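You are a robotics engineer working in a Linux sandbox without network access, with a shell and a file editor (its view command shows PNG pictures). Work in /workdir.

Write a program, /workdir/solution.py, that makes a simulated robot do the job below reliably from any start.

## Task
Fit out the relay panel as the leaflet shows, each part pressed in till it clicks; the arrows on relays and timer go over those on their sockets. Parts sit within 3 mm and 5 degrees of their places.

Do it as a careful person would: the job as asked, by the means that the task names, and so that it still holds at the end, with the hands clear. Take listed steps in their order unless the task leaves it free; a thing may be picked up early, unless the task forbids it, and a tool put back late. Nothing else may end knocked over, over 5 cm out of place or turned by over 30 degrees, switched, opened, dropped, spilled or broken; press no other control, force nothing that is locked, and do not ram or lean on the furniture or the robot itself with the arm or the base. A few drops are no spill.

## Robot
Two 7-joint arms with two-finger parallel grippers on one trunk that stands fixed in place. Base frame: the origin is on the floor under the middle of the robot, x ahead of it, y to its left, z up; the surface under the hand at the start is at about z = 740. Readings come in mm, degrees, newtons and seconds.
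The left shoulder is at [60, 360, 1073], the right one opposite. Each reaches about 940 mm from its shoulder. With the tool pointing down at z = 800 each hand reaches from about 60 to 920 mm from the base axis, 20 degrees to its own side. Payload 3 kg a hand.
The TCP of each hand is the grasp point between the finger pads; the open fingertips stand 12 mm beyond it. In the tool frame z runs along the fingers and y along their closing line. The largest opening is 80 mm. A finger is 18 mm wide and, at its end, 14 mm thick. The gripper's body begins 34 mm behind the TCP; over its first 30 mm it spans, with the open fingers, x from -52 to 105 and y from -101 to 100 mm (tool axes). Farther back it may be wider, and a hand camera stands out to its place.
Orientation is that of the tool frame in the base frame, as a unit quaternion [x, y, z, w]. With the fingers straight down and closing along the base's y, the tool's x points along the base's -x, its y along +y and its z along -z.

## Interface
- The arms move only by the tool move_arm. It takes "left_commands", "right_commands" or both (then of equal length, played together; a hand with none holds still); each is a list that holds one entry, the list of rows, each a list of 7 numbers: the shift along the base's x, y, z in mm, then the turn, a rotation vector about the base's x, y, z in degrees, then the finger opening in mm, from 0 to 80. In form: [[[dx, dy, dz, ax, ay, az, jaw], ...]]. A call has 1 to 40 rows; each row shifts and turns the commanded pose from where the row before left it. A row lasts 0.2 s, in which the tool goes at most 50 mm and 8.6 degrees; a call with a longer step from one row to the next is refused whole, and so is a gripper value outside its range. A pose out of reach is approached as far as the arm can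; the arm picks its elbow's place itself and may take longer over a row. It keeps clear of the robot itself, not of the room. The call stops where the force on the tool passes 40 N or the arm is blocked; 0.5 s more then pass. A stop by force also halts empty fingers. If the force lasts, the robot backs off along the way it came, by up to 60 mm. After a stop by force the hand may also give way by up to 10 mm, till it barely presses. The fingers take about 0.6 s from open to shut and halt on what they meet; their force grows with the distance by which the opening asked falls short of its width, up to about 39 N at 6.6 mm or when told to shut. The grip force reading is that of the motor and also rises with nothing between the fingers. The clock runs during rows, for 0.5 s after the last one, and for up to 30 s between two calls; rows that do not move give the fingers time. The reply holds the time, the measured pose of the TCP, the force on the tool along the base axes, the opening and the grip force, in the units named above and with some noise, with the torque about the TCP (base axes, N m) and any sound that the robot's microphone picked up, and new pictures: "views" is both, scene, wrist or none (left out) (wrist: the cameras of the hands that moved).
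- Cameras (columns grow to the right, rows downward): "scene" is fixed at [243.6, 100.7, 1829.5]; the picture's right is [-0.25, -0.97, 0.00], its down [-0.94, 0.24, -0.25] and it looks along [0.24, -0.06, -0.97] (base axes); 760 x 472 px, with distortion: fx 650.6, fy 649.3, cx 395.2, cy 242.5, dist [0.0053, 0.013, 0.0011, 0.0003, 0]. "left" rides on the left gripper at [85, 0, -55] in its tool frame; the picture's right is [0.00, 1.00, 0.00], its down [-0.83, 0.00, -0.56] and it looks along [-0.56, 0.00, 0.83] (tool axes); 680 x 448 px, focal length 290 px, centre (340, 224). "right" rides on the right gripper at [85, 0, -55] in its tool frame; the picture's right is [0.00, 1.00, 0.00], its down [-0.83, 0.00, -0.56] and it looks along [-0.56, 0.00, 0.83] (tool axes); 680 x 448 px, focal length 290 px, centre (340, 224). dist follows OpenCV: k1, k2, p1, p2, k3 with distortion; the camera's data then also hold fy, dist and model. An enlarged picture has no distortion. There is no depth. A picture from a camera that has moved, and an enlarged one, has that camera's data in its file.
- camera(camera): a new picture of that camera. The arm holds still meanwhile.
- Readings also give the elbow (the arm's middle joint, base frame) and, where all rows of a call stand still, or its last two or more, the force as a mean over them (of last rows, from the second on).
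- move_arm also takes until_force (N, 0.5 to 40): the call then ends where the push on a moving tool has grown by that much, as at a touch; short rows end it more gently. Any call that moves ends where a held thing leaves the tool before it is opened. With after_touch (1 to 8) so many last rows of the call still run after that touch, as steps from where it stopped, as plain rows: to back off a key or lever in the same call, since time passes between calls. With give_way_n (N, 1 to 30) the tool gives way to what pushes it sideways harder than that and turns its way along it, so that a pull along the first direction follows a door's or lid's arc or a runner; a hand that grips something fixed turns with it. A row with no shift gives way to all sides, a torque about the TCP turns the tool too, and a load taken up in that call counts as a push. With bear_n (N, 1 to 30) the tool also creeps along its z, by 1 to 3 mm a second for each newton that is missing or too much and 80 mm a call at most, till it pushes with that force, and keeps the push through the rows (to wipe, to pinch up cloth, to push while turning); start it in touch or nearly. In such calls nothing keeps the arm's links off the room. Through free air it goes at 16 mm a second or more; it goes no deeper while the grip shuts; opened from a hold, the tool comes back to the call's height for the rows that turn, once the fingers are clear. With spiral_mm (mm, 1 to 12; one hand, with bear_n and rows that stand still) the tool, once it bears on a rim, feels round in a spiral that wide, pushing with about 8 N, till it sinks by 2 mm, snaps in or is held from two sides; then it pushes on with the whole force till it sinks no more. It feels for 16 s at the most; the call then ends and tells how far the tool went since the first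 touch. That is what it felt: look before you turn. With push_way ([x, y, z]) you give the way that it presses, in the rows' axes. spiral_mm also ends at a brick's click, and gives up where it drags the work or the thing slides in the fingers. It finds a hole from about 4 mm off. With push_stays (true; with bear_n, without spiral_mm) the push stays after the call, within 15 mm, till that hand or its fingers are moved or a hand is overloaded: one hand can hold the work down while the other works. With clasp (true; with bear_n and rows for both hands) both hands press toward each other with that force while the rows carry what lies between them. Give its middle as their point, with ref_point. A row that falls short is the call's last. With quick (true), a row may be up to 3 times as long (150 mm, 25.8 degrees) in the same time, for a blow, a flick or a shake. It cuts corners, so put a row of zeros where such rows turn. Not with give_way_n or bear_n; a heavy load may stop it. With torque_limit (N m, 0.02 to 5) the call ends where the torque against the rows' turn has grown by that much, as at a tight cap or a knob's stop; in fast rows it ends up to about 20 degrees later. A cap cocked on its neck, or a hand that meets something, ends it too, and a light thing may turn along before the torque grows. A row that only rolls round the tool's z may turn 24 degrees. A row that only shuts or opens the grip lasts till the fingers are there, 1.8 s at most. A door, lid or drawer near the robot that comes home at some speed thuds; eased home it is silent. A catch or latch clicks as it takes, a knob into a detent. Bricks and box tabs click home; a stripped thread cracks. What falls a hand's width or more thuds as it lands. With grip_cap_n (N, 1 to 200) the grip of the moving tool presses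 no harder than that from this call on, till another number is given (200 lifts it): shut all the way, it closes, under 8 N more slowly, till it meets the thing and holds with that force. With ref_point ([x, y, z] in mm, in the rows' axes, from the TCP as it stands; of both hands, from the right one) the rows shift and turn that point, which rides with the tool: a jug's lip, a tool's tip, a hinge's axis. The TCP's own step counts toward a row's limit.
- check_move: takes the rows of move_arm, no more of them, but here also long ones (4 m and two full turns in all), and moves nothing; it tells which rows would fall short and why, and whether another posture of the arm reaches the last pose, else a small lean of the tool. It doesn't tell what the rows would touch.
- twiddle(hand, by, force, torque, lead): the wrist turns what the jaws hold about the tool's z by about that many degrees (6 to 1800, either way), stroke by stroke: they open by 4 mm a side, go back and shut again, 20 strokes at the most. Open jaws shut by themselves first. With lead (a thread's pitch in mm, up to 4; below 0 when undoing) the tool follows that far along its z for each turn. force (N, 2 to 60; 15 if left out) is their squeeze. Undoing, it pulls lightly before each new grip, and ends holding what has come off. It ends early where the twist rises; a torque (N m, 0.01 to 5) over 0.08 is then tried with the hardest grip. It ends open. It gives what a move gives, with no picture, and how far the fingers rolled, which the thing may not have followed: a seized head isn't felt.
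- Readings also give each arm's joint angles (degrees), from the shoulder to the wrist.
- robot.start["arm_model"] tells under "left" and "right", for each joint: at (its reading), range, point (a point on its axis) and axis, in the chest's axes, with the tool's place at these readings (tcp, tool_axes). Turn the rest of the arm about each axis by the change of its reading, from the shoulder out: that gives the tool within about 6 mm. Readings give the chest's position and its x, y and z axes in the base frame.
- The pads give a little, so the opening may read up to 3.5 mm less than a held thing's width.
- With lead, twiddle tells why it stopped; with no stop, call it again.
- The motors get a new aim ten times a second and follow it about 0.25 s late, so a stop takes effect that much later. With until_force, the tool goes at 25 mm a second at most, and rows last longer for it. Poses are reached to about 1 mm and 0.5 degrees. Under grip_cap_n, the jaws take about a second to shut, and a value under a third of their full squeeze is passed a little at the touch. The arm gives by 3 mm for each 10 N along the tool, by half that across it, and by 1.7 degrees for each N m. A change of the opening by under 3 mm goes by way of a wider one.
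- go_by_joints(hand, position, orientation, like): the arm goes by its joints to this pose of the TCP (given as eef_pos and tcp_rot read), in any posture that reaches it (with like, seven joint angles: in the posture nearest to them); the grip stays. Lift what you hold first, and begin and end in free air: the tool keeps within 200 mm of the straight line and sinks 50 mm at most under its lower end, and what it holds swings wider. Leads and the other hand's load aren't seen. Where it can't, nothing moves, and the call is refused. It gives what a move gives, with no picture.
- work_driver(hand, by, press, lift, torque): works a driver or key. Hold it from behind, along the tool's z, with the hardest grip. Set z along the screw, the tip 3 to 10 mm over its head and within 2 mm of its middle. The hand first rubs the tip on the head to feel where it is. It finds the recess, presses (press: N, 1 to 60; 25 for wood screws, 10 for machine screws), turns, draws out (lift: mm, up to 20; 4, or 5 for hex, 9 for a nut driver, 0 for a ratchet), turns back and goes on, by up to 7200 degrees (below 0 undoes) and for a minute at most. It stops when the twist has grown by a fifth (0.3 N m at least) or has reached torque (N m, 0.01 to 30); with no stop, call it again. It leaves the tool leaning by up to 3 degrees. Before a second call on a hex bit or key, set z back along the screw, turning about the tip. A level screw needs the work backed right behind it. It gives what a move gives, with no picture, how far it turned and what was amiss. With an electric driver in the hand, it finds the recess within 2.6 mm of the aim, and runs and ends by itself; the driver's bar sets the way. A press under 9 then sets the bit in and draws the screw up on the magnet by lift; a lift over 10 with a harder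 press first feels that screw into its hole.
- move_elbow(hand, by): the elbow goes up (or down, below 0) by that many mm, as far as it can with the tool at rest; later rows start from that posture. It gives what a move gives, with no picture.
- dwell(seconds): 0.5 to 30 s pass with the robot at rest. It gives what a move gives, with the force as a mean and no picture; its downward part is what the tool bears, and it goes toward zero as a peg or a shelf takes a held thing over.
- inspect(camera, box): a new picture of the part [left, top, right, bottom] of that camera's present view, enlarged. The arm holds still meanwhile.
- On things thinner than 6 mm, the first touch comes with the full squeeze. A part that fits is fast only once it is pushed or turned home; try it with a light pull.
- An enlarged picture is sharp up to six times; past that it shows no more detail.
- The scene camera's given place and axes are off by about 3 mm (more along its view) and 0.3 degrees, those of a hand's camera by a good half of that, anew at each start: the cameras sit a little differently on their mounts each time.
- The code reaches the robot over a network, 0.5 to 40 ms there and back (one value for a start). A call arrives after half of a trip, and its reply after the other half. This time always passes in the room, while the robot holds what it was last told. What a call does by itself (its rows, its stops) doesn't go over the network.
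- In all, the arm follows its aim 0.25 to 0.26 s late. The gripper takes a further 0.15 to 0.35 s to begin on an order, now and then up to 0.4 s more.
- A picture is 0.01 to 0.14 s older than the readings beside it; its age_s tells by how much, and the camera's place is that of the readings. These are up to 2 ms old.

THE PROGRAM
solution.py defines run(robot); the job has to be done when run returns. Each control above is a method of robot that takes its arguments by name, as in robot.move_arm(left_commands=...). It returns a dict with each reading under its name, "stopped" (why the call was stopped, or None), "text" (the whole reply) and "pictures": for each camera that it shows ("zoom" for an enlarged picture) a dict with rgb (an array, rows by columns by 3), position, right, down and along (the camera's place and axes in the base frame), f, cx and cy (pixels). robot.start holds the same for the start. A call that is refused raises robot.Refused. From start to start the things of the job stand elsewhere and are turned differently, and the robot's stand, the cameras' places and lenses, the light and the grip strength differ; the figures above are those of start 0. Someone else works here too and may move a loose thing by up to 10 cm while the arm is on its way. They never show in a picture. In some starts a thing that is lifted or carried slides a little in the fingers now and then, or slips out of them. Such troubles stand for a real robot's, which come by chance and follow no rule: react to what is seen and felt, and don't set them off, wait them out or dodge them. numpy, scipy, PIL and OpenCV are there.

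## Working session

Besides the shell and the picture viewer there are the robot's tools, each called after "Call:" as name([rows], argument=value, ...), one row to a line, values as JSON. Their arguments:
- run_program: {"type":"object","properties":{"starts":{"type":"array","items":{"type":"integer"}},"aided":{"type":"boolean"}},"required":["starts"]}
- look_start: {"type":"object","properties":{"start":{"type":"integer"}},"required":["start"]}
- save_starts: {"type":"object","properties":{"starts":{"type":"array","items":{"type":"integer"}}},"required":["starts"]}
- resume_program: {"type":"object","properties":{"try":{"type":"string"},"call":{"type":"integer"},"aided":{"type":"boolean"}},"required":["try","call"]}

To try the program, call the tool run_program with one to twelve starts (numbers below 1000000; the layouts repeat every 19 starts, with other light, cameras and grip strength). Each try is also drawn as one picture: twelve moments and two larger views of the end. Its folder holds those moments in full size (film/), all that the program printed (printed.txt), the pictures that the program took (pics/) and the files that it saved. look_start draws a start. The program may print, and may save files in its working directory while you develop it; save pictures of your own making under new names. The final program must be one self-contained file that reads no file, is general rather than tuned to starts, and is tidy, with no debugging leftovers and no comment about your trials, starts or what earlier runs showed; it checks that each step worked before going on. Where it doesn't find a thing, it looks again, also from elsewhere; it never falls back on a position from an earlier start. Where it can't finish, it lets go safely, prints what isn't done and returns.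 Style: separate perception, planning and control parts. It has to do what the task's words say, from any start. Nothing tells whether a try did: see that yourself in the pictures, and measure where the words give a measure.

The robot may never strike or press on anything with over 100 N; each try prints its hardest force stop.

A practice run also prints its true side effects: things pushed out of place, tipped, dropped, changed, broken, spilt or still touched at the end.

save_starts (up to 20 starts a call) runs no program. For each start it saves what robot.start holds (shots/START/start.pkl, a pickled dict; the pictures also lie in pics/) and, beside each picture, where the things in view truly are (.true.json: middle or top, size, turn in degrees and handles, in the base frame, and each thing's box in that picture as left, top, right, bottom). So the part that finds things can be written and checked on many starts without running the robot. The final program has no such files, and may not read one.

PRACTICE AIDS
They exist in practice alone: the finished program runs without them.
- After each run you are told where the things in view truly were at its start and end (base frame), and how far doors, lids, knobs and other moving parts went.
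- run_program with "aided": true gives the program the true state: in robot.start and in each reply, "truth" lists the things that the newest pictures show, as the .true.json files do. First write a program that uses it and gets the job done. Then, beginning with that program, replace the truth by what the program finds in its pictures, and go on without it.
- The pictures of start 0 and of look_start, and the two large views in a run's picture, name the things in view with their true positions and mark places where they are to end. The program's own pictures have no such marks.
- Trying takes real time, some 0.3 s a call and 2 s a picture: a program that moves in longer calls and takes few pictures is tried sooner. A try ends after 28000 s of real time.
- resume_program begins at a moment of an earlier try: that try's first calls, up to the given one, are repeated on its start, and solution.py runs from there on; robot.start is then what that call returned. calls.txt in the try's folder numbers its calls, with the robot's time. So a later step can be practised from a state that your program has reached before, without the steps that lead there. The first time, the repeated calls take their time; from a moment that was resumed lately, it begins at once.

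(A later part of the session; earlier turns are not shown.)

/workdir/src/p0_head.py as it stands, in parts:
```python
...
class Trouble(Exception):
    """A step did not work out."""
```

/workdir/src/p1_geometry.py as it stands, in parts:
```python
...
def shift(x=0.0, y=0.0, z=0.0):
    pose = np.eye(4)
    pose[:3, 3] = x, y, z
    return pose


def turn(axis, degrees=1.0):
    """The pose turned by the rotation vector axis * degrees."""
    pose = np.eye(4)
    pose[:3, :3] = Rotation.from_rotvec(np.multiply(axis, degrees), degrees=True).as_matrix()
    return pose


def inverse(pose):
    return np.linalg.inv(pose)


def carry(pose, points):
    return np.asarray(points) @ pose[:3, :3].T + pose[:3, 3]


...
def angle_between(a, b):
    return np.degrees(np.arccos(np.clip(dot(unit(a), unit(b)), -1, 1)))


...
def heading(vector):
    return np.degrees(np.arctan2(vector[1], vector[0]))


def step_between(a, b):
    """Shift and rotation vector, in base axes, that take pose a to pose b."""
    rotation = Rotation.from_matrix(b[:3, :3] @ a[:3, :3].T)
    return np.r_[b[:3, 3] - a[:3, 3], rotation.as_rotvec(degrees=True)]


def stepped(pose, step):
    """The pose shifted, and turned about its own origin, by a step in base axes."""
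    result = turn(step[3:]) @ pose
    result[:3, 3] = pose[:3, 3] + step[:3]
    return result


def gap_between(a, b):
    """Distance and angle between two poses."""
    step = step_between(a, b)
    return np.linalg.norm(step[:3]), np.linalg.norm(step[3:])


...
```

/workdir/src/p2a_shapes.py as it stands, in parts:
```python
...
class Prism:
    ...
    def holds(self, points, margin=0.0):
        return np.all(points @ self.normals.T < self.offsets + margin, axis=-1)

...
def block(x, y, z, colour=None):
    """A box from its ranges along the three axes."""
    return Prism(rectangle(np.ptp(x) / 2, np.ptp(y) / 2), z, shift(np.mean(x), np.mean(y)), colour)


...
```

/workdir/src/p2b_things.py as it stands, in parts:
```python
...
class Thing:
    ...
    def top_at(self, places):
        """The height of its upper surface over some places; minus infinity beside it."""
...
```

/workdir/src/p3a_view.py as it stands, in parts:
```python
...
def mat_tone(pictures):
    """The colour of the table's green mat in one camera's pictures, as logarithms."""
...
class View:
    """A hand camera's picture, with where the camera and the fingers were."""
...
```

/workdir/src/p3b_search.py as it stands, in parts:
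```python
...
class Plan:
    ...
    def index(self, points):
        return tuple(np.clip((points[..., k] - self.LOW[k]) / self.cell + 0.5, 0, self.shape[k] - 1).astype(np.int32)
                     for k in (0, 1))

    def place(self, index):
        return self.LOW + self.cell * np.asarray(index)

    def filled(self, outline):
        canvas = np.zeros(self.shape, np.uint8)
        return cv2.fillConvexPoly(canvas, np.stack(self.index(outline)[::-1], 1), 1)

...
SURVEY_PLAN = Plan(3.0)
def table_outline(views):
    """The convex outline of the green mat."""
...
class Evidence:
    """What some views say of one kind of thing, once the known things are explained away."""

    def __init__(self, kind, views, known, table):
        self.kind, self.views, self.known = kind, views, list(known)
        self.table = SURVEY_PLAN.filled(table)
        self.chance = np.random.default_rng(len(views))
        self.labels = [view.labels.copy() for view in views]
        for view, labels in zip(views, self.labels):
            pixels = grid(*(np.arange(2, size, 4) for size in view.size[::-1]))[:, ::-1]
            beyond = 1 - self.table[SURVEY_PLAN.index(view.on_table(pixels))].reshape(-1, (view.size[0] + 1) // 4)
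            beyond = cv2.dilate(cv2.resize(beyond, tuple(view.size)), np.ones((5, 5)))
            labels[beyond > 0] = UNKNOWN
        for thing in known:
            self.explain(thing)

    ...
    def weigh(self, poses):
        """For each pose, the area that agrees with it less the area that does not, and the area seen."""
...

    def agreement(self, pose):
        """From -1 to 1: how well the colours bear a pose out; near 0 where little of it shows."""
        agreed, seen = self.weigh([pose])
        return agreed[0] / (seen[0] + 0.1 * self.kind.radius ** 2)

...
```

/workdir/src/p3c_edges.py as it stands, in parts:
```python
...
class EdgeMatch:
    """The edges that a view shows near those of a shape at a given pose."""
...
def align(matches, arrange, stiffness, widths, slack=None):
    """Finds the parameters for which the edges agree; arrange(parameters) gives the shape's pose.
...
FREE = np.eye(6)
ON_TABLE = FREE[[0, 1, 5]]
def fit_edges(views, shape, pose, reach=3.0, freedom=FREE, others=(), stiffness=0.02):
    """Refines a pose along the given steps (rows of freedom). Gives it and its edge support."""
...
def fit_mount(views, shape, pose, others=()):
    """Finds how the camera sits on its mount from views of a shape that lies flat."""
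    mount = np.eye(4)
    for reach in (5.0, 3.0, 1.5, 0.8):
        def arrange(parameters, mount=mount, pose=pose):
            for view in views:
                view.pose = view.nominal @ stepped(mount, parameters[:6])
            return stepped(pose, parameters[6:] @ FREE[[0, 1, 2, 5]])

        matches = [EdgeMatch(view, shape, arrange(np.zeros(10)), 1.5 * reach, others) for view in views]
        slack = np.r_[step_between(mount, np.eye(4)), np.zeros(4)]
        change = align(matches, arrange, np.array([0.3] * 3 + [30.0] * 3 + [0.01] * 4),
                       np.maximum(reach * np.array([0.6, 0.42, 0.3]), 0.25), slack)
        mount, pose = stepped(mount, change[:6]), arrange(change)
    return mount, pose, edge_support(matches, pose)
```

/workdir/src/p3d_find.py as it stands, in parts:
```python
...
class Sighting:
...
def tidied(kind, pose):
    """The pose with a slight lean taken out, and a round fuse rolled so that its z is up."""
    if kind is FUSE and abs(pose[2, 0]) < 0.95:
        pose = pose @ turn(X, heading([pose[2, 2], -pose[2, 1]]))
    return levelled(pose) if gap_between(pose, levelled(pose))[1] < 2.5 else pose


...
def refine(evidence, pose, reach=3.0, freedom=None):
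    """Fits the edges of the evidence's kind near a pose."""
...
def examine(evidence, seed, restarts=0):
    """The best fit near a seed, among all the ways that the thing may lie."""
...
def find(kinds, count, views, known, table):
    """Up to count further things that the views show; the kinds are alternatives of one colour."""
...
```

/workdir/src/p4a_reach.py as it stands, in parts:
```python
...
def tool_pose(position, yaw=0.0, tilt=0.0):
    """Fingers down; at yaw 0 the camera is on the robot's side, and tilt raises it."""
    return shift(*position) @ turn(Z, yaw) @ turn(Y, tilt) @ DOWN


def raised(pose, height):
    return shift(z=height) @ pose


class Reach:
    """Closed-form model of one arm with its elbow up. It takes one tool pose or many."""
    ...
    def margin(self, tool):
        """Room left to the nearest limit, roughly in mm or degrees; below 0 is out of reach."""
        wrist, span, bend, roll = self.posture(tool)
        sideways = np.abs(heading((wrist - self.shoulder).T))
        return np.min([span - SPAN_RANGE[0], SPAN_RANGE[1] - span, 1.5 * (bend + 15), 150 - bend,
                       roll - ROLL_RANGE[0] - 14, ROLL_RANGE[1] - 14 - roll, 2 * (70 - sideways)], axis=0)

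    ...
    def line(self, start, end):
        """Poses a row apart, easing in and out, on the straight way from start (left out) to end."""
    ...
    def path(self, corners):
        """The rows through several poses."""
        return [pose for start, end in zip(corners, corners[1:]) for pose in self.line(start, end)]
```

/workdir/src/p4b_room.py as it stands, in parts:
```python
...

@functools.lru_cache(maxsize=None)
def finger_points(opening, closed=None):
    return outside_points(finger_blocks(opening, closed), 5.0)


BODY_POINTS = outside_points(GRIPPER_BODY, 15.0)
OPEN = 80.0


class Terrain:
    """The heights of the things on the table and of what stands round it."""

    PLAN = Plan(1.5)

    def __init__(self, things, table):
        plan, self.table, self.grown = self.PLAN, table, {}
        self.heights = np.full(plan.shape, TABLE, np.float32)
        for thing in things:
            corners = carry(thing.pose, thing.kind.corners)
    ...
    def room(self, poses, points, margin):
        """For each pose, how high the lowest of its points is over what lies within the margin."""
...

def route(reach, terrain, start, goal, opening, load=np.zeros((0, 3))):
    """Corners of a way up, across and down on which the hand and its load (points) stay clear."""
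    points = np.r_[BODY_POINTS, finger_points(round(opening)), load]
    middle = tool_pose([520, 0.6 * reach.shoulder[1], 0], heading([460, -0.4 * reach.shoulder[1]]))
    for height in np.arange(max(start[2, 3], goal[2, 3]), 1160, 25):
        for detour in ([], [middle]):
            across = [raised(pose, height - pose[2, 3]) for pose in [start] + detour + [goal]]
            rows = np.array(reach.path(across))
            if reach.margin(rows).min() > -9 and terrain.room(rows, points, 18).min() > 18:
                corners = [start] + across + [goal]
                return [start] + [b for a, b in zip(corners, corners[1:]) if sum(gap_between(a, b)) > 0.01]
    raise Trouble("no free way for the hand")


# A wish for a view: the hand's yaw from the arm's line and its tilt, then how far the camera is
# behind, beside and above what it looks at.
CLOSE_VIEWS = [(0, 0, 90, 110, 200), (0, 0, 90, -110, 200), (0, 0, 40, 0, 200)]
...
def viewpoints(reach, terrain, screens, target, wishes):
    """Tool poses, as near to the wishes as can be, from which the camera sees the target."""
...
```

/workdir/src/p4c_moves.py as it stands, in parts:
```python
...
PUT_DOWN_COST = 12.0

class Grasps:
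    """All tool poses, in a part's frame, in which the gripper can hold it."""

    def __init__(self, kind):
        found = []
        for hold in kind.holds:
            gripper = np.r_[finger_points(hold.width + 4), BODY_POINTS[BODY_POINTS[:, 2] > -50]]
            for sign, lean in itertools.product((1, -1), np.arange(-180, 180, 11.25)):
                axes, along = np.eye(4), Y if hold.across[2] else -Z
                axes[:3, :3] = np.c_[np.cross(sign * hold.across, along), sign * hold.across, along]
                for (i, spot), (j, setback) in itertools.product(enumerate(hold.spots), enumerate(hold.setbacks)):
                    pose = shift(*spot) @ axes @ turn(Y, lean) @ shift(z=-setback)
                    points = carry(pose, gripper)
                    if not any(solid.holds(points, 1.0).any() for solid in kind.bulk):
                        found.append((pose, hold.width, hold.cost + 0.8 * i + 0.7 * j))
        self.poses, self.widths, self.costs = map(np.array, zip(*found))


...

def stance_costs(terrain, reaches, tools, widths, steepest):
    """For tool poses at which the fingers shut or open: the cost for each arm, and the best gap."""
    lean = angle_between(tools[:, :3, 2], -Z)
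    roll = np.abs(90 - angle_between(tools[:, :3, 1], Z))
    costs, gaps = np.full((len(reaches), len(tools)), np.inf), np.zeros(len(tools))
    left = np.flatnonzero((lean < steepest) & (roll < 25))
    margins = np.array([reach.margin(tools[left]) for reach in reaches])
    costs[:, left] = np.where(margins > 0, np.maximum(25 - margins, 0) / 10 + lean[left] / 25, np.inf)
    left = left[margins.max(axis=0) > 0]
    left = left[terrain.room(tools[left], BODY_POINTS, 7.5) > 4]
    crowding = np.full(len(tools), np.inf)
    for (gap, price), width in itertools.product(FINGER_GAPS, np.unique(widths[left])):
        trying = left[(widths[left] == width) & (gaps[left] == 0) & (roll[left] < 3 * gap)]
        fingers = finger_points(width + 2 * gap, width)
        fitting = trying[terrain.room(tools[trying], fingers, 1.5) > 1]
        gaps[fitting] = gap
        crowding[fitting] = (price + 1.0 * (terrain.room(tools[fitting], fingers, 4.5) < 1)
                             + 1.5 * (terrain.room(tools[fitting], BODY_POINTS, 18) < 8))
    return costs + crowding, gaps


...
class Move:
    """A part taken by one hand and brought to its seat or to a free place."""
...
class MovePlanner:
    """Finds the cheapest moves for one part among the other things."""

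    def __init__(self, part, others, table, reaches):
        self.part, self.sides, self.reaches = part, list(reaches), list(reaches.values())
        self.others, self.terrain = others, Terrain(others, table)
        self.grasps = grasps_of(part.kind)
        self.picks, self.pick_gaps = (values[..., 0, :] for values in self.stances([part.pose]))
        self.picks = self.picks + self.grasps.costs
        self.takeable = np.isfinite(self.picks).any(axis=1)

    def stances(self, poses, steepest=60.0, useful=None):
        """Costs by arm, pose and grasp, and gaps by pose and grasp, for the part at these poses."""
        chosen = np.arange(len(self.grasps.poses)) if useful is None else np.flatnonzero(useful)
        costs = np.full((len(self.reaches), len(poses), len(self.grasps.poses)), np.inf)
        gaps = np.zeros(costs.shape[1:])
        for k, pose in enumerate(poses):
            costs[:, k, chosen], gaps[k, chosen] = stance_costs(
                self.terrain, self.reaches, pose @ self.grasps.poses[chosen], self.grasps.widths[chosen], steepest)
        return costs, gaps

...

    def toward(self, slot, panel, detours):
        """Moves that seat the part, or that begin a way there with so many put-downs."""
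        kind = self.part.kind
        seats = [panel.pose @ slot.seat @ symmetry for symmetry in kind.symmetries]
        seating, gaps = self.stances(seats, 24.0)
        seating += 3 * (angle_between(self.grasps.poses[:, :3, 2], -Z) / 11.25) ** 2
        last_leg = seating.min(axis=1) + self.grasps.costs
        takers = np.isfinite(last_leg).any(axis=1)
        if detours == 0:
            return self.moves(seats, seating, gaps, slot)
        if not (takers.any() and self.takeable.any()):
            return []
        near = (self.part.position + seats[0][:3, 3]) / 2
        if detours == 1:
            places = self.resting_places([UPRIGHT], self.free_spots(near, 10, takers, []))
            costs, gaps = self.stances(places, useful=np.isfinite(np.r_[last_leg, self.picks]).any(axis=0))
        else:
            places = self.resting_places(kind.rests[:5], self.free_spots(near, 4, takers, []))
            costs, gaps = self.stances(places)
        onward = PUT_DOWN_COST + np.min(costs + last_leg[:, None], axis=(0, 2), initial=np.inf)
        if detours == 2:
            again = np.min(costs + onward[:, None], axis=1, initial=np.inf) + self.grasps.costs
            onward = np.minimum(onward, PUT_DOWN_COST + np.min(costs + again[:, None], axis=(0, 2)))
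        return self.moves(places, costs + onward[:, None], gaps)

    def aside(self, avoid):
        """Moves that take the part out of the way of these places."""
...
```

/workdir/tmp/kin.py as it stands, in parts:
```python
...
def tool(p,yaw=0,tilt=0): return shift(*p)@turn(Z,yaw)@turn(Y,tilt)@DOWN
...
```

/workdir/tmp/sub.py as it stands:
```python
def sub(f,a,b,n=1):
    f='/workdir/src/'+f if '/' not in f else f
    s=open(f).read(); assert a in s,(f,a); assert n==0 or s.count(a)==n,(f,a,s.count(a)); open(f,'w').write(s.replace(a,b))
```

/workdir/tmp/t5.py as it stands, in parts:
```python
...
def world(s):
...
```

```bash
cd /workdir && python3 - <<'E'
exec(open('tmp/sub.py').read())
# panel height fixed during mount calibration
sub('p3c_edges.py','''            return stepped(pose, parameters[6:] @ FREE[[0, 1, 2, 5]])

        matches = [EdgeMatch(view, shape, arrange(np.zeros(10)), 1.5 * reach, others) for view in views]
        slack = np.r_[step_between(mount, np.eye(4)), np.zeros(4)]
        change = align(matches, arrange, np.array([0.3] * 3 + [30.0] * 3 + [0.01] * 4),''','''            return stepped(pose, parameters[6:] @ ON_TABLE)

        matches = [EdgeMatch(view, shape, arrange(np.zeros(9)), 1.5 * reach, others) for view in views]
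        slack = np.r_[step_between(mount, np.eye(4)), np.zeros(3)]
        change = align(matches, arrange, np.array([0.3] * 3 + [30.0] * 3 + [0.01] * 3),''')
sub('p3c_edges.py','a shape that lies flat."""','a shape that lies on the table."""')
sub('p3b_search.py','''    def __init__(self, kind, views, known, table):
        self.kind, self.views, self.known = kind, views, list(known)
        self.table = SURVEY_PLAN.filled(table)
''','''    def __init__(self, kind, views, known, table=None):
        self.kind, self.views, self.known = kind, views, list(known)
        self.table = np.ones(SURVEY_PLAN.shape, np.uint8) if table is None else SURVEY_PLAN.filled(table)
''')
sub('p3b_search.py','''    def agreement(self, pose):''','''    def shows(self, pose):
        """Whether the views would show enough of the thing at this pose to judge by."""
        return self.weigh([pose])[1][0] > 0.6 * self.kind.radius ** 2

    def agreement(self, pose):''')
sub('p4a_reach.py','''2 * (70 - sideways)], axis=0)''','''2 * (70 - sideways),
                       wrist[..., 2] - TABLE - 130], axis=0)''')
s=open('src/p4b_room.py').read()
a=s.index('def route('); b=s.index('# A wish for a view')
s=s[:a]+'''def route(reach, terrain, start, goal, opening, load=np.zeros((0, 3))):
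    """Corners of a way up, across and down on which the hand and its load (points) stay clear."""
    points = np.r_[BODY_POINTS, finger_points(round(opening)), load]
    middle = tool_pose([520, 0.6 * reach.shoulder[1], 0], heading([460, -0.4 * reach.shoulder[1]]))
    for detour in ([], [middle]):
        for height in np.arange(min(start[2, 3], goal[2, 3]), 1160, 20):
            across = [raised(pose, max(height - pose[2, 3], 0)) for pose in [start] + detour + [goal]]
            rows = np.array(across[:1] + reach.path(across))
            if (reach.margin(rows).min() > min(-9, reach.margin(start) - 9)
                    and terrain.room(rows, points, 18).min() > 18):
                corners = [start] + across + [goal]
                return [b for a, b in zip(corners, corners[1:]) if sum(gap_between(a, b)) > 0.01] or [goal]
    raise Trouble("no free way for the hand")


'''+s[b:]
open('src/p4b_room.py','w').write(s)

s=open('src/p4c_moves.py').read()
a=s.index('class Grasps:'); b=s.index('def stance_costs')
s=s[:a]+'''@functools.lru_cache(maxsize=None)
def grasps_of(kind):
    """All tool poses, in a part's frame, in which the gripper can hold it; their widths and costs."""
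    found = []
    for hold in kind.holds:
        gripper = np.r_[finger_points(hold.width + 4), BODY_POINTS[BODY_POINTS[:, 2] > -50]]
        for sign, lean in itertools.product((1, -1), np.arange(-180, 180, 11.25)):
            axes, along = np.eye(4), Y if hold.across[2] else -Z
            axes[:3, :3] = np.c_[np.cross(sign * hold.across, along), sign * hold.across, along]
            for (i, spot), (j, setback) in itertools.product(enumerate(hold.spots), enumerate(hold.setbacks)):
                pose = shift(*spot) @ axes @ turn(Y, lean) @ shift(z=-setback)
                points = carry(pose, gripper)
                if not any(solid.holds(points, 1.0).any() for solid in kind.bulk):
                    found.append((pose, hold.width, hold.cost + 0.8 * i + 0.7 * j))
    return [np.array(values) for values in zip(*found)]


'''+s[b:]
s=s.replace('''    """Finds the cheapest moves for one part among the other things."""

    def __init__(self, part, others, table, reaches):
        self.part, self.sides, self.reaches = part, list(reaches), list(reaches.values())
        self.others, self.terrain = others, Terrain(others, table)
        self.grasps = grasps_of(part.kind)
        self.picks, self.pick_gaps = (values[..., 0, :] for values in self.stances([part.pose]))
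        self.picks = self.picks + self.grasps.costs
''','''    """Finds the cheapest moves for one part; held is the move that has it in the hand already."""

    def __init__(self, part, others, table, reaches, held=None):
        self.part, self.sides, self.reaches = part, list(reaches), list(reaches.values())
        self.terrain = Terrain(others, table)
        self.grasps, self.widths, self.costs = grasps_of(part.kind)
        if held is None:
            picks, gaps = self.stances([part.pose])
            self.picks, self.pick_gaps = picks[:, 0] + self.costs, gaps[0]
        else:
            self.grasps, self.widths = np.r_[[held.grasp], self.grasps], np.r_[held.width, self.widths]
            self.costs = np.r_[0.0, self.costs]
            self.picks, self.pick_gaps = np.full((len(reaches), len(self.costs)), np.inf), 0 * self.costs
            self.picks[self.sides.index(held.side), 0] = 0.0
''')
s=s.replace('self.grasps.poses','self.grasps').replace('self.grasps.widths','self.widths').replace('self.grasps.costs','self.costs')
s=s.replace('''    def toward(self, slot, panel, detours):''','''    def onto(self, place):
        """Moves that put the part down at this pose."""
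        return self.moves([place], *self.stances([place], 66.0, np.isfinite(self.picks).any(axis=0)))

    def toward(self, slot, panel, detours):''')
open('src/p4c_moves.py','w').write(s)
E
cat > src/p3e_world.py <<'E'
# ======================================================================================
# Perception: what is believed to lie where
# ======================================================================================

INVENTORY = [([LEAFLET], 1), ([PANEL], 1), (BOARDS, 2), ([COVER], 1), ([TIMER], 1), ([RELAY], 3),
             ([GREEN_PLUG], 1), ([ORANGE_PLUG], 1), ([FUSE], 3)]


class World:
    """The things on the table, and which of them sit in their slots."""

    def __init__(self):
        self.table, self.things, self.seated = None, [], {}

    @property
    def panel(self):
        return next(thing for thing in self.things if thing.kind is PANEL)

    def apart_from(self, *some):
        return [thing for thing in self.things if thing not in some]

    def loose(self):
        return [thing for thing in self.apart_from(*self.seated.values()) if thing.kind.holds]

    def lacking(self, kinds):
        """How many things of these kinds are yet to be found."""
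        count = sum(number for alike, number in INVENTORY if alike[0] in kinds)
        return count - sum(thing.kind in kinds for thing in self.things)

    def complete(self):
        return not any(self.lacking(kinds) for kinds, _ in INVENTORY)

    def evidence(self, thing, views):
        return Evidence(thing.kind, views, self.apart_from(thing), self.table)

    def set_pose(self, thing, pose):
        if thing.kind is PANEL:
            for part in self.seated.values():
                part.pose = pose @ inverse(thing.pose) @ part.pose
        thing.pose = pose

    def update(self, views):
        """Fits the known things anew, forgets the parts that are gone and looks for what is lacking."""
        for kinds, _ in INVENTORY:
            gone = []
            for thing in self.apart_from(*self.seated.values()):
                if thing.kind in kinds and (evidence := self.evidence(thing, views)).shows(thing.pose):
                    sighting = refine(evidence, thing.pose)
                    if sighting.convincing:
                        self.set_pose(thing, sighting.thing.pose)
                    else:
                        gone.append(thing)
            wanted = self.lacking(kinds) + len(gone)
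            for sighting in find(kinds, wanted, views, self.apart_from(*gone), self.table) if wanted else []:
                same = [thing for thing in gone if thing.kind is sighting.thing.kind]
                if same:
                    self.set_pose(same[0], sighting.thing.pose)
                    gone.remove(same[0])
                elif self.lacking(kinds):
                    self.things.append(sighting.thing)
            self.things = self.apart_from(*(thing for thing in gone if thing.kind.holds))

    def disturbed(self, views, place, held=None):
        """Whether the views show that a loose part near this place is no longer where it was."""
        near = [part for part in self.loose() if part is not held and np.linalg.norm(part.position - place) < 160]
        evidences = [self.evidence(part, views) for part in near]
        return any(evidence.shows(part.pose) and evidence.agreement(part.pose) < 0.0
                   for part, evidence in zip(near, evidences))


def fit_in_hand(views, kind, pose):
    """Finds how a part sits between the pads, where it can slide and swing about their line."""
    def attempt(x, z, swing, reach):
        start = stepped(pose, [x, 0, z, swing] @ freedom)
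        fitted, support = fit_edges(views, kind.shape, start, reach, freedom)
        return Sighting(Thing(kind, fitted), evidence.agreement(fitted), support)

    def merit(sighting):
        return sighting.colours + 1.5 * sighting.edges

    axes = views[0].tool[:3, :3].T
    freedom = np.block([[axes, np.zeros((3, 3))], [np.zeros(3), axes[1]]])
    evidence = Evidence(kind, views, [])
    best = max((attempt(0, 0, 0, reach) for reach in (2.0, 4.0)), key=merit)
    for size in (1, 2, 3):
        if best.edges < 0.72:
            slips = size * np.array([3.5, 3.5, 9]) * evidence.chance.normal(size=(12, 3))
            best = max([best] + [attempt(*slip, 5.0) for slip in slips], key=merit)
    return best
E
cat > src/p4d_choice.py <<'E'
# ======================================================================================
# Planning: the next move
# ======================================================================================

def moves_toward(slot, parts, things, world, reaches):
    """The moves that bring any of these parts nearer to a slot, the cheapest first."""
    planners = [MovePlanner(part, [thing for thing in things if thing is not part], world.table, reaches)
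                for part in parts]
    moves = []
    for detours in range(3):
        if not moves or moves[0].cost > detours * PUT_DOWN_COST + 5:
            moves += [move for planner in planners for move in planner.toward(slot, world.panel, detours)]
            moves.sort(key=lambda move: move.cost)
    return moves


def next_moves(slot, world, reaches):
    """Moves for a part of the slot's kind or, if others are in its way, for one of those."""
    seat = world.panel.pose @ slot.seat
    parts = [part for part in world.loose() if part.kind is slot.kind]
    places = [seat[:3, 3]] + [part.position for part in parts]
    blockers = [part for part in world.loose() if part not in parts[:1] and on_seat(part, slot.kind, seat)]
    if not blockers:
        moves = moves_toward(slot, parts, world.things, world, reaches)
        if moves:
            return moves
        near = sorted(world.loose(), key=lambda thing: np.linalg.norm(thing.position - places, axis=1).min())
        near = [thing for thing in near if thing not in parts or len(parts) > 1][:4]
        for group in [[thing] for thing in near] + [near]:
            others = [part for part in parts if part not in group]
            if moves_toward(slot, others, world.apart_from(*group), world, reaches):
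                blockers = group
                break
    for blocker in blockers:
        moves = MovePlanner(blocker, world.apart_from(blocker), world.table, reaches).aside(places)
        if moves:
            return moves
    return []


def on_seat(part, kind, seat):
    """Whether a part lies where a part of this kind would come down to its seat."""
    points = carry(part.pose, part.kind.skin)
    return np.isfinite(Thing(kind, seat).top_at(points)).any()
E
cat > src/p5_control.py <<'E'
# ======================================================================================
# Control
# ======================================================================================

STILL = np.zeros(6)
MOST_ROWS = 40
PICTURE_SIZE, FOCAL = np.array([680, 448]), 290.0


class Arm:
    """One arm with its gripper and its camera."""

    def __init__(self, robot, side):
        self.robot, self.side, self.readings = robot, side, robot.start
        self.reach = Reach(side, robot.start["chest position"])
        self.rest = tool_pose([400, -390 * self.reach.sign, 1100])
        self.jaw = OPEN
        self.tone, self.mount = None, np.eye(4)

    @property
    def pose(self):
        pose = shift(*self.readings[f"{self.side}_eef_pos"])
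        pose[:3, :3] = Rotation.from_quat(self.readings[f"{self.side}_tcp_rot"]).as_matrix()
        return pose

    @property
    def width(self):
        return self.readings[f"{self.side}_width"]

    @property
    def push(self):
        """The force with which the hand bears down."""
        return self.readings[f"{self.side}_wrist_force"][2]

    @property
    def clicked(self):
        heard = [line for line in self.readings["text"].splitlines() if line.startswith("heard")]
        return any("snap" in line or "click" in line for line in heard)

    def commands(self, steps):
        return {f"{self.side}_commands": [[[*map(float, step), float(self.jaw)] for step in steps]]}

    def steps_through(self, poses):
        return [step_between(a, b) for a, b in zip([self.pose] + poses, poses)]

    def send(self, steps, **options):
        """Plays rows; tells whether all of them ran."""
        for first in range(0, len(steps), MOST_ROWS):
            self.readings = self.robot.move_arm(**self.commands(steps[first:first + MOST_ROWS]), **options)
            if self.readings["stopped"]:
                return False
        return True

    def can_follow(self, corners):
        """Asks the robot whether the arm reaches every pose on the way through these corners."""
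        poses = self.reach.path([self.pose] + corners)
        poses = poses[::-int(np.ceil(len(poses) / MOST_ROWS))][::-1]
        try:
            reply = self.robot.check_move(**self.commands(self.steps_through(poses)))
        except self.robot.Refused:
            return False
        return "fall short" not in reply["text"]

    def follow(self, corners):
        """Goes briskly through free air, coming to rest at each corner."""
        for corner in corners:
            if not self.send(self.steps_through(self.reach.line(self.pose, corner))):
                raise Trouble("the hand was stopped on its way")
            distance, angle = gap_between(self.pose, corner)
            if distance > 8 or angle > 4:
                raise Trouble("the arm fell short")

    def creep(self, goal, pace, force, stride=0.0):
        """Goes toward a pose at this many mm a row till the force grows; tells whether it got there."""
        step = step_between(self.pose, goal)
        count = int(np.ceil(max(np.linalg.norm(step[:3]) / pace, np.linalg.norm(step[3:]) / 3, 1)))
        return self.send([step / count] * count, until_force=float(force))

    def settle(self, goal, within=0.3):
        """Takes out what is left between the hand and a pose; tells whether nothing was touched."""
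        for _ in range(5):
            distance, angle = gap_between(self.pose, goal)
            if distance < within and angle < within:
                break
            if not self.creep(goal, 2.0, 5.0):
                return False
        return True

    def rise(self, height):
        self.send([np.r_[0, 0, height, 0, 0, 0]])

    def set_jaw(self, opening):
        opening = min(opening, OPEN)
        if opening != self.jaw:
            self.jaw = opening
            self.send([STILL] * 3)

    def picture(self, target=None, span=None):
        """A picture of the hand camera; with a span, enlarged to about that many mm round the target."""
        if span is None:
            return self.robot.camera(camera=self.side)["pictures"][self.side]
        x, y, depth = carry(inverse(self.pose @ HAND_CAMERA), target)
        half = PICTURE_SIZE / 2 * np.clip(FOCAL * span / depth / PICTURE_SIZE[1], 1 / 6, 1)
        middle = np.clip(PICTURE_SIZE / 2 + FOCAL * np.array([x, y]) / depth, half, PICTURE_SIZE - half)
        box = np.r_[middle - half, middle + half].tolist()
        return self.robot.inspect(camera=self.side, box=box)["pictures"]["zoom"]

    def view(self, target=None, span=None):
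        return View(self.picture(target, span), self.width, self.tone, self.mount)
E
sed -i 's/def creep(self, goal, pace, force, stride=0.0)/def creep(self, goal, pace, force)/' src/p5_control.py
cat runs/009_start10/solution.py | head -50
```

```text
import sys; sys.path.insert(0,'/workdir')
from devlib import *
def run(robot):
    d=D(robot); t0=time.time()
    park={"left":tool_pose([400,390,1100]),"right":tool_pose([400,-390,1100])}
    for h in park:
        p=d.pose(h); d.go(h,shift(0,0,max(0,1040-p[2,3]))@p,park[h])
    for h,sg in(('left',1),('right',-1)):
        for x,y in [(400,340),(400,115),(620,115),(620,340)]:
            d.go(h,tool_pose([x,y*sg,1050],0,12)); d.shot(h,'survey')
        d.go(h,park[h])
    things={}
    for p in d.shots:
        for k,t in enumerate(p['truth']): things[(t['name'],tuple(t['centre']))]=t
    things=list(things.values())
    panel=[t for t in things if t['name']=='relay panel'][0]; c=np.array(panel['centre'],float)
    for h,sg in(('left',1),('right',-1)):
        az=heading(c-d.reach[h].shoulder)
        for yaw,tilt,dist in [(-70,0,250),(0,25,210),(0,-12,300),(80,0,210),(140,0,250)]:
            T=tool_pose([0,0,0],az-sg*yaw,tilt); cam=T@MOUNT
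            T=shift(*(c-dist*(cam[:3,2]+.1*cam[:3,1]*-1)-cam[:3,3]))@T
            if d.reach[h].margin(T)<0: print('skip',yaw); continue
            d.go(h,T); d.shot(h,'calib',c,220)
        for t in sorted(things,key=lambda t:t['centre'][1]*sg):
            if 'panel' in t['name'] or 'board' in t['name']: continue
            p=np.array(t['centre'],float)
            if (p[1]>30)!=(h=='left'): continue
            az=heading(p-d.reach[h].shoulder); n=0
            for back,side,up in [(90,110,200),(40,0,200),(90,-110,200),(160,0,200),(110,0,200),(20,100,200),(20,-100,200)]:
                T=tool_pose(carry(shift(*p)@turn(Z,az),[85-back,side,up-55]),az)
                if d.reach[h].margin(T)<0 or n>=3: continue
                d.go(h,T); s=d.shot(h,'close',p,max(t['size'])*1.2+40); s['thing']=t; n+=1
            if n<3: print('few',t['name'],n)
        d.go(h,shift(0,0,1040-d.aim[h][2,3])@d.aim[h],park[h])
    d.shots[0]['things']=things
    d.save(); print('real',round(time.time()-t0),len(things))
```

```bash
cd /workdir && python3 - <<'E'
exec(open('tmp/sub.py').read())
sub('p3e_world.py','''    def update(self, views):
        """Fits the known things anew, forgets the parts that are gone and looks for what is lacking."""
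        for kinds, _ in INVENTORY:
''','''    def update(self, views, inventory=INVENTORY):
        """Fits the known things anew, forgets the parts that are gone and looks for what is lacking."""
        for kinds, _ in inventory:
''')
sub('p3e_world.py','''INVENTORY = [([LEAFLET], 1), ([PANEL], 1), (BOARDS, 2), ([COVER], 1), ([TIMER], 1), ([RELAY], 3),
             ([GREEN_PLUG], 1), ([ORANGE_PLUG], 1), ([FUSE], 3)]
''','''SCENERY = [([LEAFLET], 1), ([PANEL], 1), (BOARDS, 2)]
INVENTORY = SCENERY + [([COVER], 1), ([TIMER], 1), ([RELAY], 3), ([GREEN_PLUG], 1), ([ORANGE_PLUG], 1),
                       ([FUSE], 3)]
''')
sub('p3e_world.py','''    def disturbed(self, views, place, held=None):
        """Whether the views show that a loose part near this place is no longer where it was."""
        near = [part for part in self.loose() if part is not held and np.linalg.norm(part.position - place) < 160]
''','''    def refit_panel(self, views, *in_front):
        """Fits the panel anew from close by; tells whether it is there."""
        panel = self.panel
        pose, support = fit_edges(views, PANEL.shape, panel.pose, 3.0, ON_TABLE,
                                  [thing for thing in self.things if not thing.kind.flat] + list(in_front))
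        if support > 0.5:
            self.set_pose(panel, pose)
        return support > 0.5

    def in_slot(self, sighting, slot):
        """Whether a sighting shows a part home in this slot."""
        seats = [self.panel.pose @ slot.seat @ symmetry for symmetry in slot.kind.symmetries]
        gaps = [gap_between(sighting.thing.pose, seat) for seat in seats]
        return sighting.convincing and any(distance < 2.5 and angle < 5 for distance, angle in gaps)

    def disturbed(self, views, place):
        """Whether the views show that a loose part near this place is no longer where it was."""
        near = [part for part in self.loose() if np.linalg.norm(part.position - place) < 160]
''')
E
cat > src/p6_job.py <<'E'
# ======================================================================================
# The job
# ======================================================================================

# Where a hand stops to look over its half of the table: x, y outward, and its yaw outward.
SURVEYS = [[(400, 340, 0), (400, 115, 0), (620, 115, 0), (620, 340, 0)],
           [(480, 400, 30), (330, 200, -20), (520, 30, -40), (700, 230, 20)]]
HOVER = 42.0
TRIES_PER_SLOT = 14


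class Job:
    """Brings the parts to their slots, one hand at a time."""

    def __init__(self, robot):
        self.arms = {side: Arm(robot, side) for side in ("left", "right")}
        self.reaches = {side: arm.reach for side, arm in self.arms.items()}
        self.arm = self.arms["left"]  # the one at work
        self.world = World()
        self.held = None  # the move whose part is in its hand
        self.studied = set()  # the parts seen from close by since anything moved them
        self.scene_of_work = None

    # ---------------------------------------------------------------- getting about

    def terrain(self):
        return Terrain(self.world.things, self.world.table)

    def go(self, goal):
        arm, held = self.arm, self.held
        load = carry(inverse(held.grasp), held.part.kind.skin) if held else np.zeros((0, 3))
        arm.follow(route(arm.reach, self.terrain(), arm.pose, goal, arm.jaw, load))

    def park(self):
        if gap_between(self.arm.pose, self.arm.rest)[0] > 20:
            self.go(self.arm.rest)

    def use(self, side):
        if side != self.arm.side:
            self.park()
            self.arm = self.arms[side]

    def use_nearer_arm(self, place):
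        ease = {side: reach.ease(place[None] + 150 * Z)[0] for side, reach in self.reaches.items()}
        if ease[self.arm.side] < 0:
            self.use(max(ease, key=ease.get))

    # ---------------------------------------------------------------- looking

    def look(self, target, wishes, span=None, subject=None):
        """Views of a place, taken by the hand at work from the wished directions."""
        if not self.held:
            self.arm.set_jaw(OPEN)
        screens = [thing for thing in self.world.apart_from(subject) if not thing.kind.flat]
        views = []
        for tool in viewpoints(self.arm.reach, self.terrain(), screens, target, wishes):
            self.go(tool)
            views.append(self.arm.view(target, span))
        return views

    def survey(self, stops):
        """Both hands look over the whole table from high up."""
        views = []
        for arm in self.arms.values():
            arm.set_jaw(OPEN)
            pictures, outward = [], -arm.reach.sign
            for x, y, yaw in stops:
                arm.follow([tool_pose([x, outward * y, 1050], outward * yaw, 12)])
                pictures.append(arm.picture())
            arm.follow([arm.rest])
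            arm.tone = mat_tone(pictures) if arm.tone is None else arm.tone
            views += [View(picture, OPEN, arm.tone, arm.mount) for picture in pictures]
        if self.world.table is None:
            self.world.table = table_outline(views)
        self.world.update(views)
        self.studied.clear()

    def find_everything(self):
        for stops in SURVEYS:
            if not self.world.complete():
                self.park()
                self.survey(stops)

    def look_round(self, place):
        """Finds the things anew, first round a place and then, if need be, all over the table."""
        self.use_nearer_arm(place)
        self.world.update(self.look(np.r_[place[:2], TABLE + 20], WIDE_VIEWS))
        self.studied.clear()
        self.find_everything()

    def calibrate(self):
        """Finds from views of the panel how the working hand's camera sits on its mount."""
        for _ in range(3):
            panel = self.world.panel
            views = self.look(panel.position + 19 * Z, MOUNT_VIEWS, 220)
            others = [thing for thing in self.world.things if not thing.kind.flat]
            mount, pose, support = fit_mount(views, PANEL.shape, panel.pose, others)
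            if support > 0.5:
                self.arm.mount = mount
                return self.world.set_pose(panel, pose)
            self.park()
            self.survey(SURVEYS[0])

    def study(self, part, wishes=CLOSE_VIEWS):
        """Looks at a part from close by to find just how it lies."""
        self.scene_of_work = part.position
        views = self.look(part.position, wishes, 2.4 * part.kind.radius + 45, part)
        sighting = examine(self.world.evidence(part, views), part.position, 20) if len(views) > 1 else None
        if sighting is None or not sighting.convincing or sighting.edges < 0.55:
            raise Trouble(f"the {part.kind.name} is not where it was")
        part.pose = sighting.thing.pose
        self.studied.add(part)
        return sighting

    # ---------------------------------------------------------------- choosing

    def feasible(self, move):
        """Whether there is a free way for a move, and the arm can follow it."""
        self.use(move.side)
        arm, goal = self.arm, move.goal @ move.grasp
        terrain = Terrain(self.world.apart_from(move.part), self.world.table)
        start = arm.pose if self.held else move.part.pose @ move.grasp
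        load = carry(inverse(move.grasp), move.part.kind.skin)
        try:
            corners = [] if self.held else route(arm.reach, self.terrain(), arm.pose, start, arm.jaw)
            corners += route(arm.reach, terrain, start, goal, move.width, load)
        except Trouble:
            return False
        return arm.can_follow(corners)

    def first_feasible(self, moves):
        ordered = sorted(moves, key=lambda move: move.cost - 1.0 * (move.side == self.arm.side))
        return next((move for move in ordered[:6] + ordered[6::8] if self.feasible(move)), None)

    def choose(self, slot):
        """The next move for a slot, once the part to be moved has been seen from close by."""
        while True:
            move = self.first_feasible(next_moves(slot, self.world, self.reaches))
            if move and move.part in self.studied:
                return move
            unseen = [part for part in self.world.loose() if part.kind is slot.kind and part not in self.studied]
            if not move and not unseen:
                raise Trouble(f"no way is seen to bring a {slot.kind.name}")
            if not move:
                self.use_nearer_arm(unseen[0].position)
            self.study(move.part if move else unseen[0])

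    def choose_for_held(self, slot):
        """The best move for the part in the hand as it sits there now."""
        held, world = self.held, self.world
        planner = MovePlanner(held.part, world.things, world.table, self.reaches, held)
        options = [] if held.slot or slot is None else [lambda: planner.onto(held.goal)]
        if slot and slot.kind is held.part.kind:
            options += [functools.partial(planner.toward, slot, world.panel, detours) for detours in range(3)]
        options.append(lambda: planner.aside([world.panel.position]))
        for option in options:
            move = self.first_feasible(option())
            if move:
                return move
        raise Trouble(f"no place is seen for the {held.part.kind.name}")

    # ---------------------------------------------------------------- handling

    def check_hold(self):
        if abs(self.arm.width - self.held.width) > 4.5:
            raise Trouble(f"the {self.held.part.kind.name} is not in the fingers")

    def pick(self, move):
        arm, part, world = self.arm, move.part, self.world
        self.scene_of_work = part.position
        self.go(raised(part.pose @ move.grasp, HOVER))
        arm.set_jaw(move.width + 2 * move.gap)
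        views = [arm.view()]
        sighting = refine(world.evidence(part, views), part.pose, freedom=ON_TABLE)
        if not sighting.convincing or world.disturbed(views, part.position):
            raise Trouble("something has been moved")
        tool = sighting.thing.pose @ move.grasp
        self.studied.discard(part)
        if not (arm.settle(raised(tool, HOVER), 0.6) and arm.creep(raised(tool, 14), 4.0, 5.0)
                and arm.settle(raised(tool, 14)) and arm.creep(tool, 2.0, 5.0) and arm.settle(tool, 0.6)):
            if gap_between(arm.pose, tool)[0] > 3.0:
                raise Trouble(f"the fingers met something above the {part.kind.name}")
        arm.set_jaw(0.0)
        move.grasp = inverse(sighting.thing.pose) @ arm.pose
        self.held = move
        world.things.remove(part)
        self.check_hold()
        if not arm.creep(raised(arm.pose, 20), 3.0, 14.0):
            raise Trouble(f"the {part.kind.name} does not come up")
        self.check_hold()

    def measure(self):
        """Finds how the part sits in the hand and, over a slot, where the panel is."""
        arm, held = self.arm, self.held
        self.check_hold()
        kind, pose = held.part.kind, arm.pose @ inverse(held.grasp)
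        views = [arm.view(pose[:3, 3] - 10 * Z, 2 * kind.radius + 40)] + ([arm.view()] if held.slot else [])
        sighting = fit_in_hand(views[:1], kind, pose)
        if not sighting.convincing:
            raise Trouble(f"the {kind.name} is not seen in the fingers")
        held.part.pose, held.grasp = sighting.thing.pose, inverse(sighting.thing.pose) @ arm.pose
        if held.slot and not self.world.refit_panel(views, held.part):
            self.world.update(self.look(self.world.panel.position, WIDE_VIEWS), SCENERY)

    def line_up(self, slot):
        """Carries the held part over its goal, and corrects the plan by what is seen there."""
        for _ in range(5):
            self.go(raised(self.held.goal @ self.held.grasp, HOVER))
            self.measure()
            self.held = self.choose_for_held(slot)
            distance, angle = gap_between(self.arm.pose, raised(self.held.goal @ self.held.grasp, HOVER))
            if distance < 8 and angle < 6:
                return
        raise Trouble(f"the {self.held.part.kind.name} does not come into line")

    def let_go(self):
        """Opens the hand just enough and lifts it off the part."""
        arm, held = self.arm, self.held
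        self.scene_of_work = arm.pose[:3, 3]
        held.part.pose = tidied(held.part.kind, arm.pose @ inverse(held.grasp))
        arm.set_jaw(held.width + 2 * held.release)
        self.held = None
        self.world.things.append(held.part)
        if not arm.creep(raised(arm.pose, HOVER), 4.0, 6.0):
            raise Trouble("the fingers caught on something")

    def put_down(self):
        arm, tool = self.arm, self.held.goal @ self.held.grasp
        if arm.settle(raised(tool, HOVER), 1.0) and arm.creep(raised(tool, 4), 4.0, 4.0):
            arm.settle(raised(tool, 4), 0.6)
            arm.creep(raised(tool, -3), 0.6, 2.5)
        self.check_hold()
        if arm.pose[2, 3] > tool[2, 3] + 5:
            raise Trouble("something lies in the way")
        self.let_go()

    def press_in(self):
        """Brings the held part down on its seat and presses it; tells whether it clicked."""
        arm, held = self.arm, self.held
        above = held.part.kind.entry + 3.5
        tool = held.goal @ held.grasp
        if not (arm.settle(raised(tool, HOVER), 0.6) and arm.creep(raised(tool, above), 4.0, 4.0)):
            return False
        self.measure()
        seats = [self.world.panel.pose @ held.slot.seat @ symmetry for symmetry in held.part.kind.symmetries]
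        tool = min(seats, key=lambda seat: gap_between(seat, held.goal)[1]) @ held.grasp
        if gap_between(arm.pose, raised(tool, above))[0] > 4 or not arm.settle(raised(tool, above), 0.2):
            return False
        for force in (14.0, 22.0, 30.0):
            way = arm.pose[2, 3] - tool[2, 3] + 0.3 * (force - arm.push) + 1.5
            arm.creep(raised(arm.pose, -way), 0.8, max(force - arm.push, 2.0))
            if arm.clicked:
                return True
        return False

    def confirm(self, part, slot):
        """Checks by eye that a part is home."""
        world = self.world
        views = [self.arm.view(part.position, 2 * part.kind.radius + 60)]
        if not world.in_slot(refine(world.evidence(part, views), part.pose), slot):
            if not world.in_slot(self.study(part), slot):
                raise Trouble(f"the {part.kind.name} is not home")
        part.pose, world.seated[slot] = world.panel.pose @ slot.seat, part

    def deliver(self, slot):
        """Takes the held part to its slot, or to a place on the way there."""
        for _ in range(3):
            self.line_up(slot)
            if not self.held.slot:
                return self.put_down()
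            part = self.held.part
            if self.press_in():
                self.arm.rise(0.25 * max(self.arm.push, 0))
                self.let_go()
                return self.confirm(part, slot)
            self.arm.creep(raised(self.arm.pose, 25), 3.0, 35.0)
        raise Trouble(f"the {self.held.part.kind.name} does not click in")

    def empty_hand(self):
        """Lays a part that is still in the hand on a free place, and lifts the hand clear."""
        arm = self.arm
        if self.held and arm.width > 5:
            try:
                self.held.slot = None
                self.held = self.choose_for_held(None)
                self.go(raised(self.held.goal @ self.held.grasp, HOVER))
                self.put_down()
            except Trouble:
                if self.held and arm.width > 5:
                    arm.creep(raised(arm.pose, TABLE - arm.pose[2, 3]), 2.0, 3.0)
                    self.let_go()
        if self.held:
            self.held, self.scene_of_work = None, arm.pose[:3, 3]
        if arm.pose[2, 3] < TABLE + 130:
            arm.creep(raised(arm.pose, TABLE + 130 - arm.pose[2, 3]), 5.0, 10.0)

    # ---------------------------------------------------------------- the whole

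    def prepare(self):
        for arm in self.arms.values():
            arm.follow([raised(arm.pose, max(1040 - arm.pose[2, 3], 0)), arm.rest])
        self.find_everything()
        if self.world.lacking([PANEL]):
            raise Trouble("the panel is not found")
        for side in reversed(self.arms):
            self.use(side)
            self.calibrate()

    def fill(self, slot):
        for _ in range(TRIES_PER_SLOT):
            try:
                self.pick(self.choose(slot))
                self.deliver(slot)
            except Trouble as trouble:
                print(f"{slot.name}: {trouble}")
                self.empty_hand()
                self.look_round(self.scene_of_work)
            if slot in self.world.seated:
                return print(f"{slot.name}: home")
        raise Trouble(f"the {slot.name} could not be fitted")

    def do(self):
        self.prepare()
        for slot in SLOTS:
            self.fill(slot)

    def finish(self):
        if self.world.table is not None:
            self.empty_hand()
            self.park()


def run(robot):
    job = Job(robot)
    for stage in (job.do, job.finish):
        try:
            stage()
        except (Trouble, robot.Refused) as trouble:
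            print(f"Given up: {trouble}")
    undone = [slot.name for slot in SLOTS if slot not in job.world.seated]
    print("Not done: " + ", ".join(undone) if undone else "All parts are home.")
E
cat > tmp/hook.py <<'E'


# ---- dev hook ----
import pickle, time, traceback
_real_run = run
class _Rec:
    def __init__(s, robot):
        s.r, s.start, s.Refused = robot, robot.start, robot.Refused
        s.f = open('rec.pkl', 'wb'); s.n = 0; s.log = open('log.txt', 'w', buffering=1); s.dump('start', {}, robot.start); s.truth = {}
    def dump(s, name, kw, reply):
        r = dict(reply)
        r['pictures'] = {k: {**p, 'rgb': cv2.imencode('.png', np.asarray(p['rgb']))[1]} for k, p in (reply.get('pictures') or {}).items()}
        pickle.dump((name, kw, r), s.f); s.f.flush()
    def __getattr__(s, name):
        def call(**kw):
            s.n += 1
            try: r = getattr(s.r, name)(**kw)
            except s.Refused as e:
                s.dump(name, kw, {'refused': str(e)}); print(f'#{s.n} REFUSED', e, file=s.log); raise
            s.dump(name, kw, r)
            if name == 'move_arm':
                h = 'left' if 'left_commands' in kw else 'right'; rows = np.array(kw[h + '_commands'][0])
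                extra = [l[:90] for l in r['text'].split('\n') if l.startswith('heard') or 'reach' in l]
                print(f"#{s.n} t{r['time']:.0f} {h[0]} n{len(rows)} d{np.round(rows.sum(0)[:3],1).tolist()} uf{kw.get('until_force',0):.0f} -> {r[h+'_eef_pos']} F{r[h+'_wrist_force']} w{r[h+'_width']}", (r['stopped'] or '')[:95], *extra, file=s.log)
            else: print(f'#{s.n} {name}', r['text'][:150] if name == 'check_move' and 'short' in r['text'] else '', file=s.log)
            return r
        return call
def _fmt(v):
    if isinstance(v, Sighting): return f'S({_fmt(v.thing)} c{v.colours:.2f} e{v.edges:.2f})'
    if isinstance(v, Thing): return f'{v.kind.name}@{_fmt(v.pose)}'
    if isinstance(v, Move): return f'Move({_fmt(v.part)} {v.side} grasp{np.round(v.grasp[:3,3],1).tolist()} lean{angle_between(v.grasp[:3,2],-Z):.1f} w{v.width} gap{v.gap} rel{v.release} -> {_fmt(v.goal)} {v.slot and v.slot.name} c{v.cost:.1f})'
    if isinstance(v, Slot): return v.name
    if isinstance(v, np.ndarray) and v.shape == (4, 4): return f'{np.round(v[:3,3],1).tolist()}y{heading(v[:3,0]):.1f}t{angle_between(v[:3,2],Z):.1f}'
    if isinstance(v, np.ndarray): return str(np.round(v, 1).tolist())
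    if isinstance(v, (float, np.floating)): return f'{v:.2f}'
    if isinstance(v, tuple): return '(' + ', '.join(map(_fmt, v)) + ')'
    if isinstance(v, (bool, np.bool_, str, type(None))): return str(v)
    if isinstance(v, list) and v and isinstance(v[0], Sighting): return ' '.join(map(_fmt, v))
    return '.'
def _trace(log):
    def wrap(f, name, pre, post=None):
        def g(*a, **k):
            if pre: print('>', name, *[_fmt(x) for x in a[1:]], file=log)
            t = time.time()
            try: r = f(*a, **k)
            except Trouble as e: print('!', name, e, file=log); raise
            if r is not None or post: print('<', name, _fmt(r), post(*a) if post else '', f'[{time.time()-t:.1f}s]', file=log)
            return r
        return g
    for n in 'survey look_round calibrate study choose choose_for_held pick let_go put_down press_in confirm empty_hand fill'.split(): setattr(Job, n, wrap(getattr(Job, n), n, True))
    World.refit_panel = wrap(World.refit_panel, 'refit_panel', False, lambda w, *a: _fmt(w.panel))
    World.update = wrap(World.update, 'update', False, lambda w, *a: ' | '.join(_fmt(t) for t in w.things))
    for n in ('disturbed',): setattr(World, n, wrap(getattr(World, n), n, False))
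    World.in_slot = wrap(World.in_slot, 'in_slot', False, lambda w, s, slot: _fmt(s) + ' seat ' + _fmt(w.panel.pose @ slot.seat))
    G = globals()
    G['fit_in_hand'] = wrap(G['fit_in_hand'], 'fit_in_hand', False, lambda v, k, p: 'from ' + _fmt(p))
    G['fit_mount'] = wrap(G['fit_mount'], 'fit_mount', False)
    G['find'] = wrap(G['find'], 'find', False)
    _refine = G['refine']
    def refine2(evidence, pose, reach=3.0, freedom=None):
        r = _refine(evidence, pose, reach, freedom)
        if freedom is ON_TABLE: print('< hover', _fmt(r), 'from', _fmt(pose), file=log)
        return r
    G['refine'] = refine2
def run(robot):
    cv2.setNumThreads(1)
    r = _Rec(robot); _trace(r.log); t = time.time()
    import builtins
    G = globals(); lines = []
    def quiet(*a, **k):
        if 'file' in k: return builtins.print(*a, **k)
        builtins.print('PRINT', *a, file=r.log)
        if not str(a[0]).endswith(': home'): builtins.print(f'#{r.n}', *a)
    G['print'] = quiet
    _real_run(r); builtins.print('real', round(time.time() - t), 'cpu', round(time.process_time()))
E
cat > build.py <<'E'
import glob,sys
parts=[open(f).read().rstrip('\n') for f in sorted(glob.glob('/workdir/src/p*.py'))]
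s='\n\n\n'.join(parts)+'\n'
if 'dev' in sys.argv: s+=open('/workdir/tmp/hook.py').read()
open('/workdir/solution.py','w').write(s); compile(s,'solution.py','exec'); print(len(s.splitlines()),'lines')
E
python3 build.py dev; python3 -m pyflakes solution.py 2>&1 | head
```

```text
2012 lines
python3.13: No module named pyflakes
```

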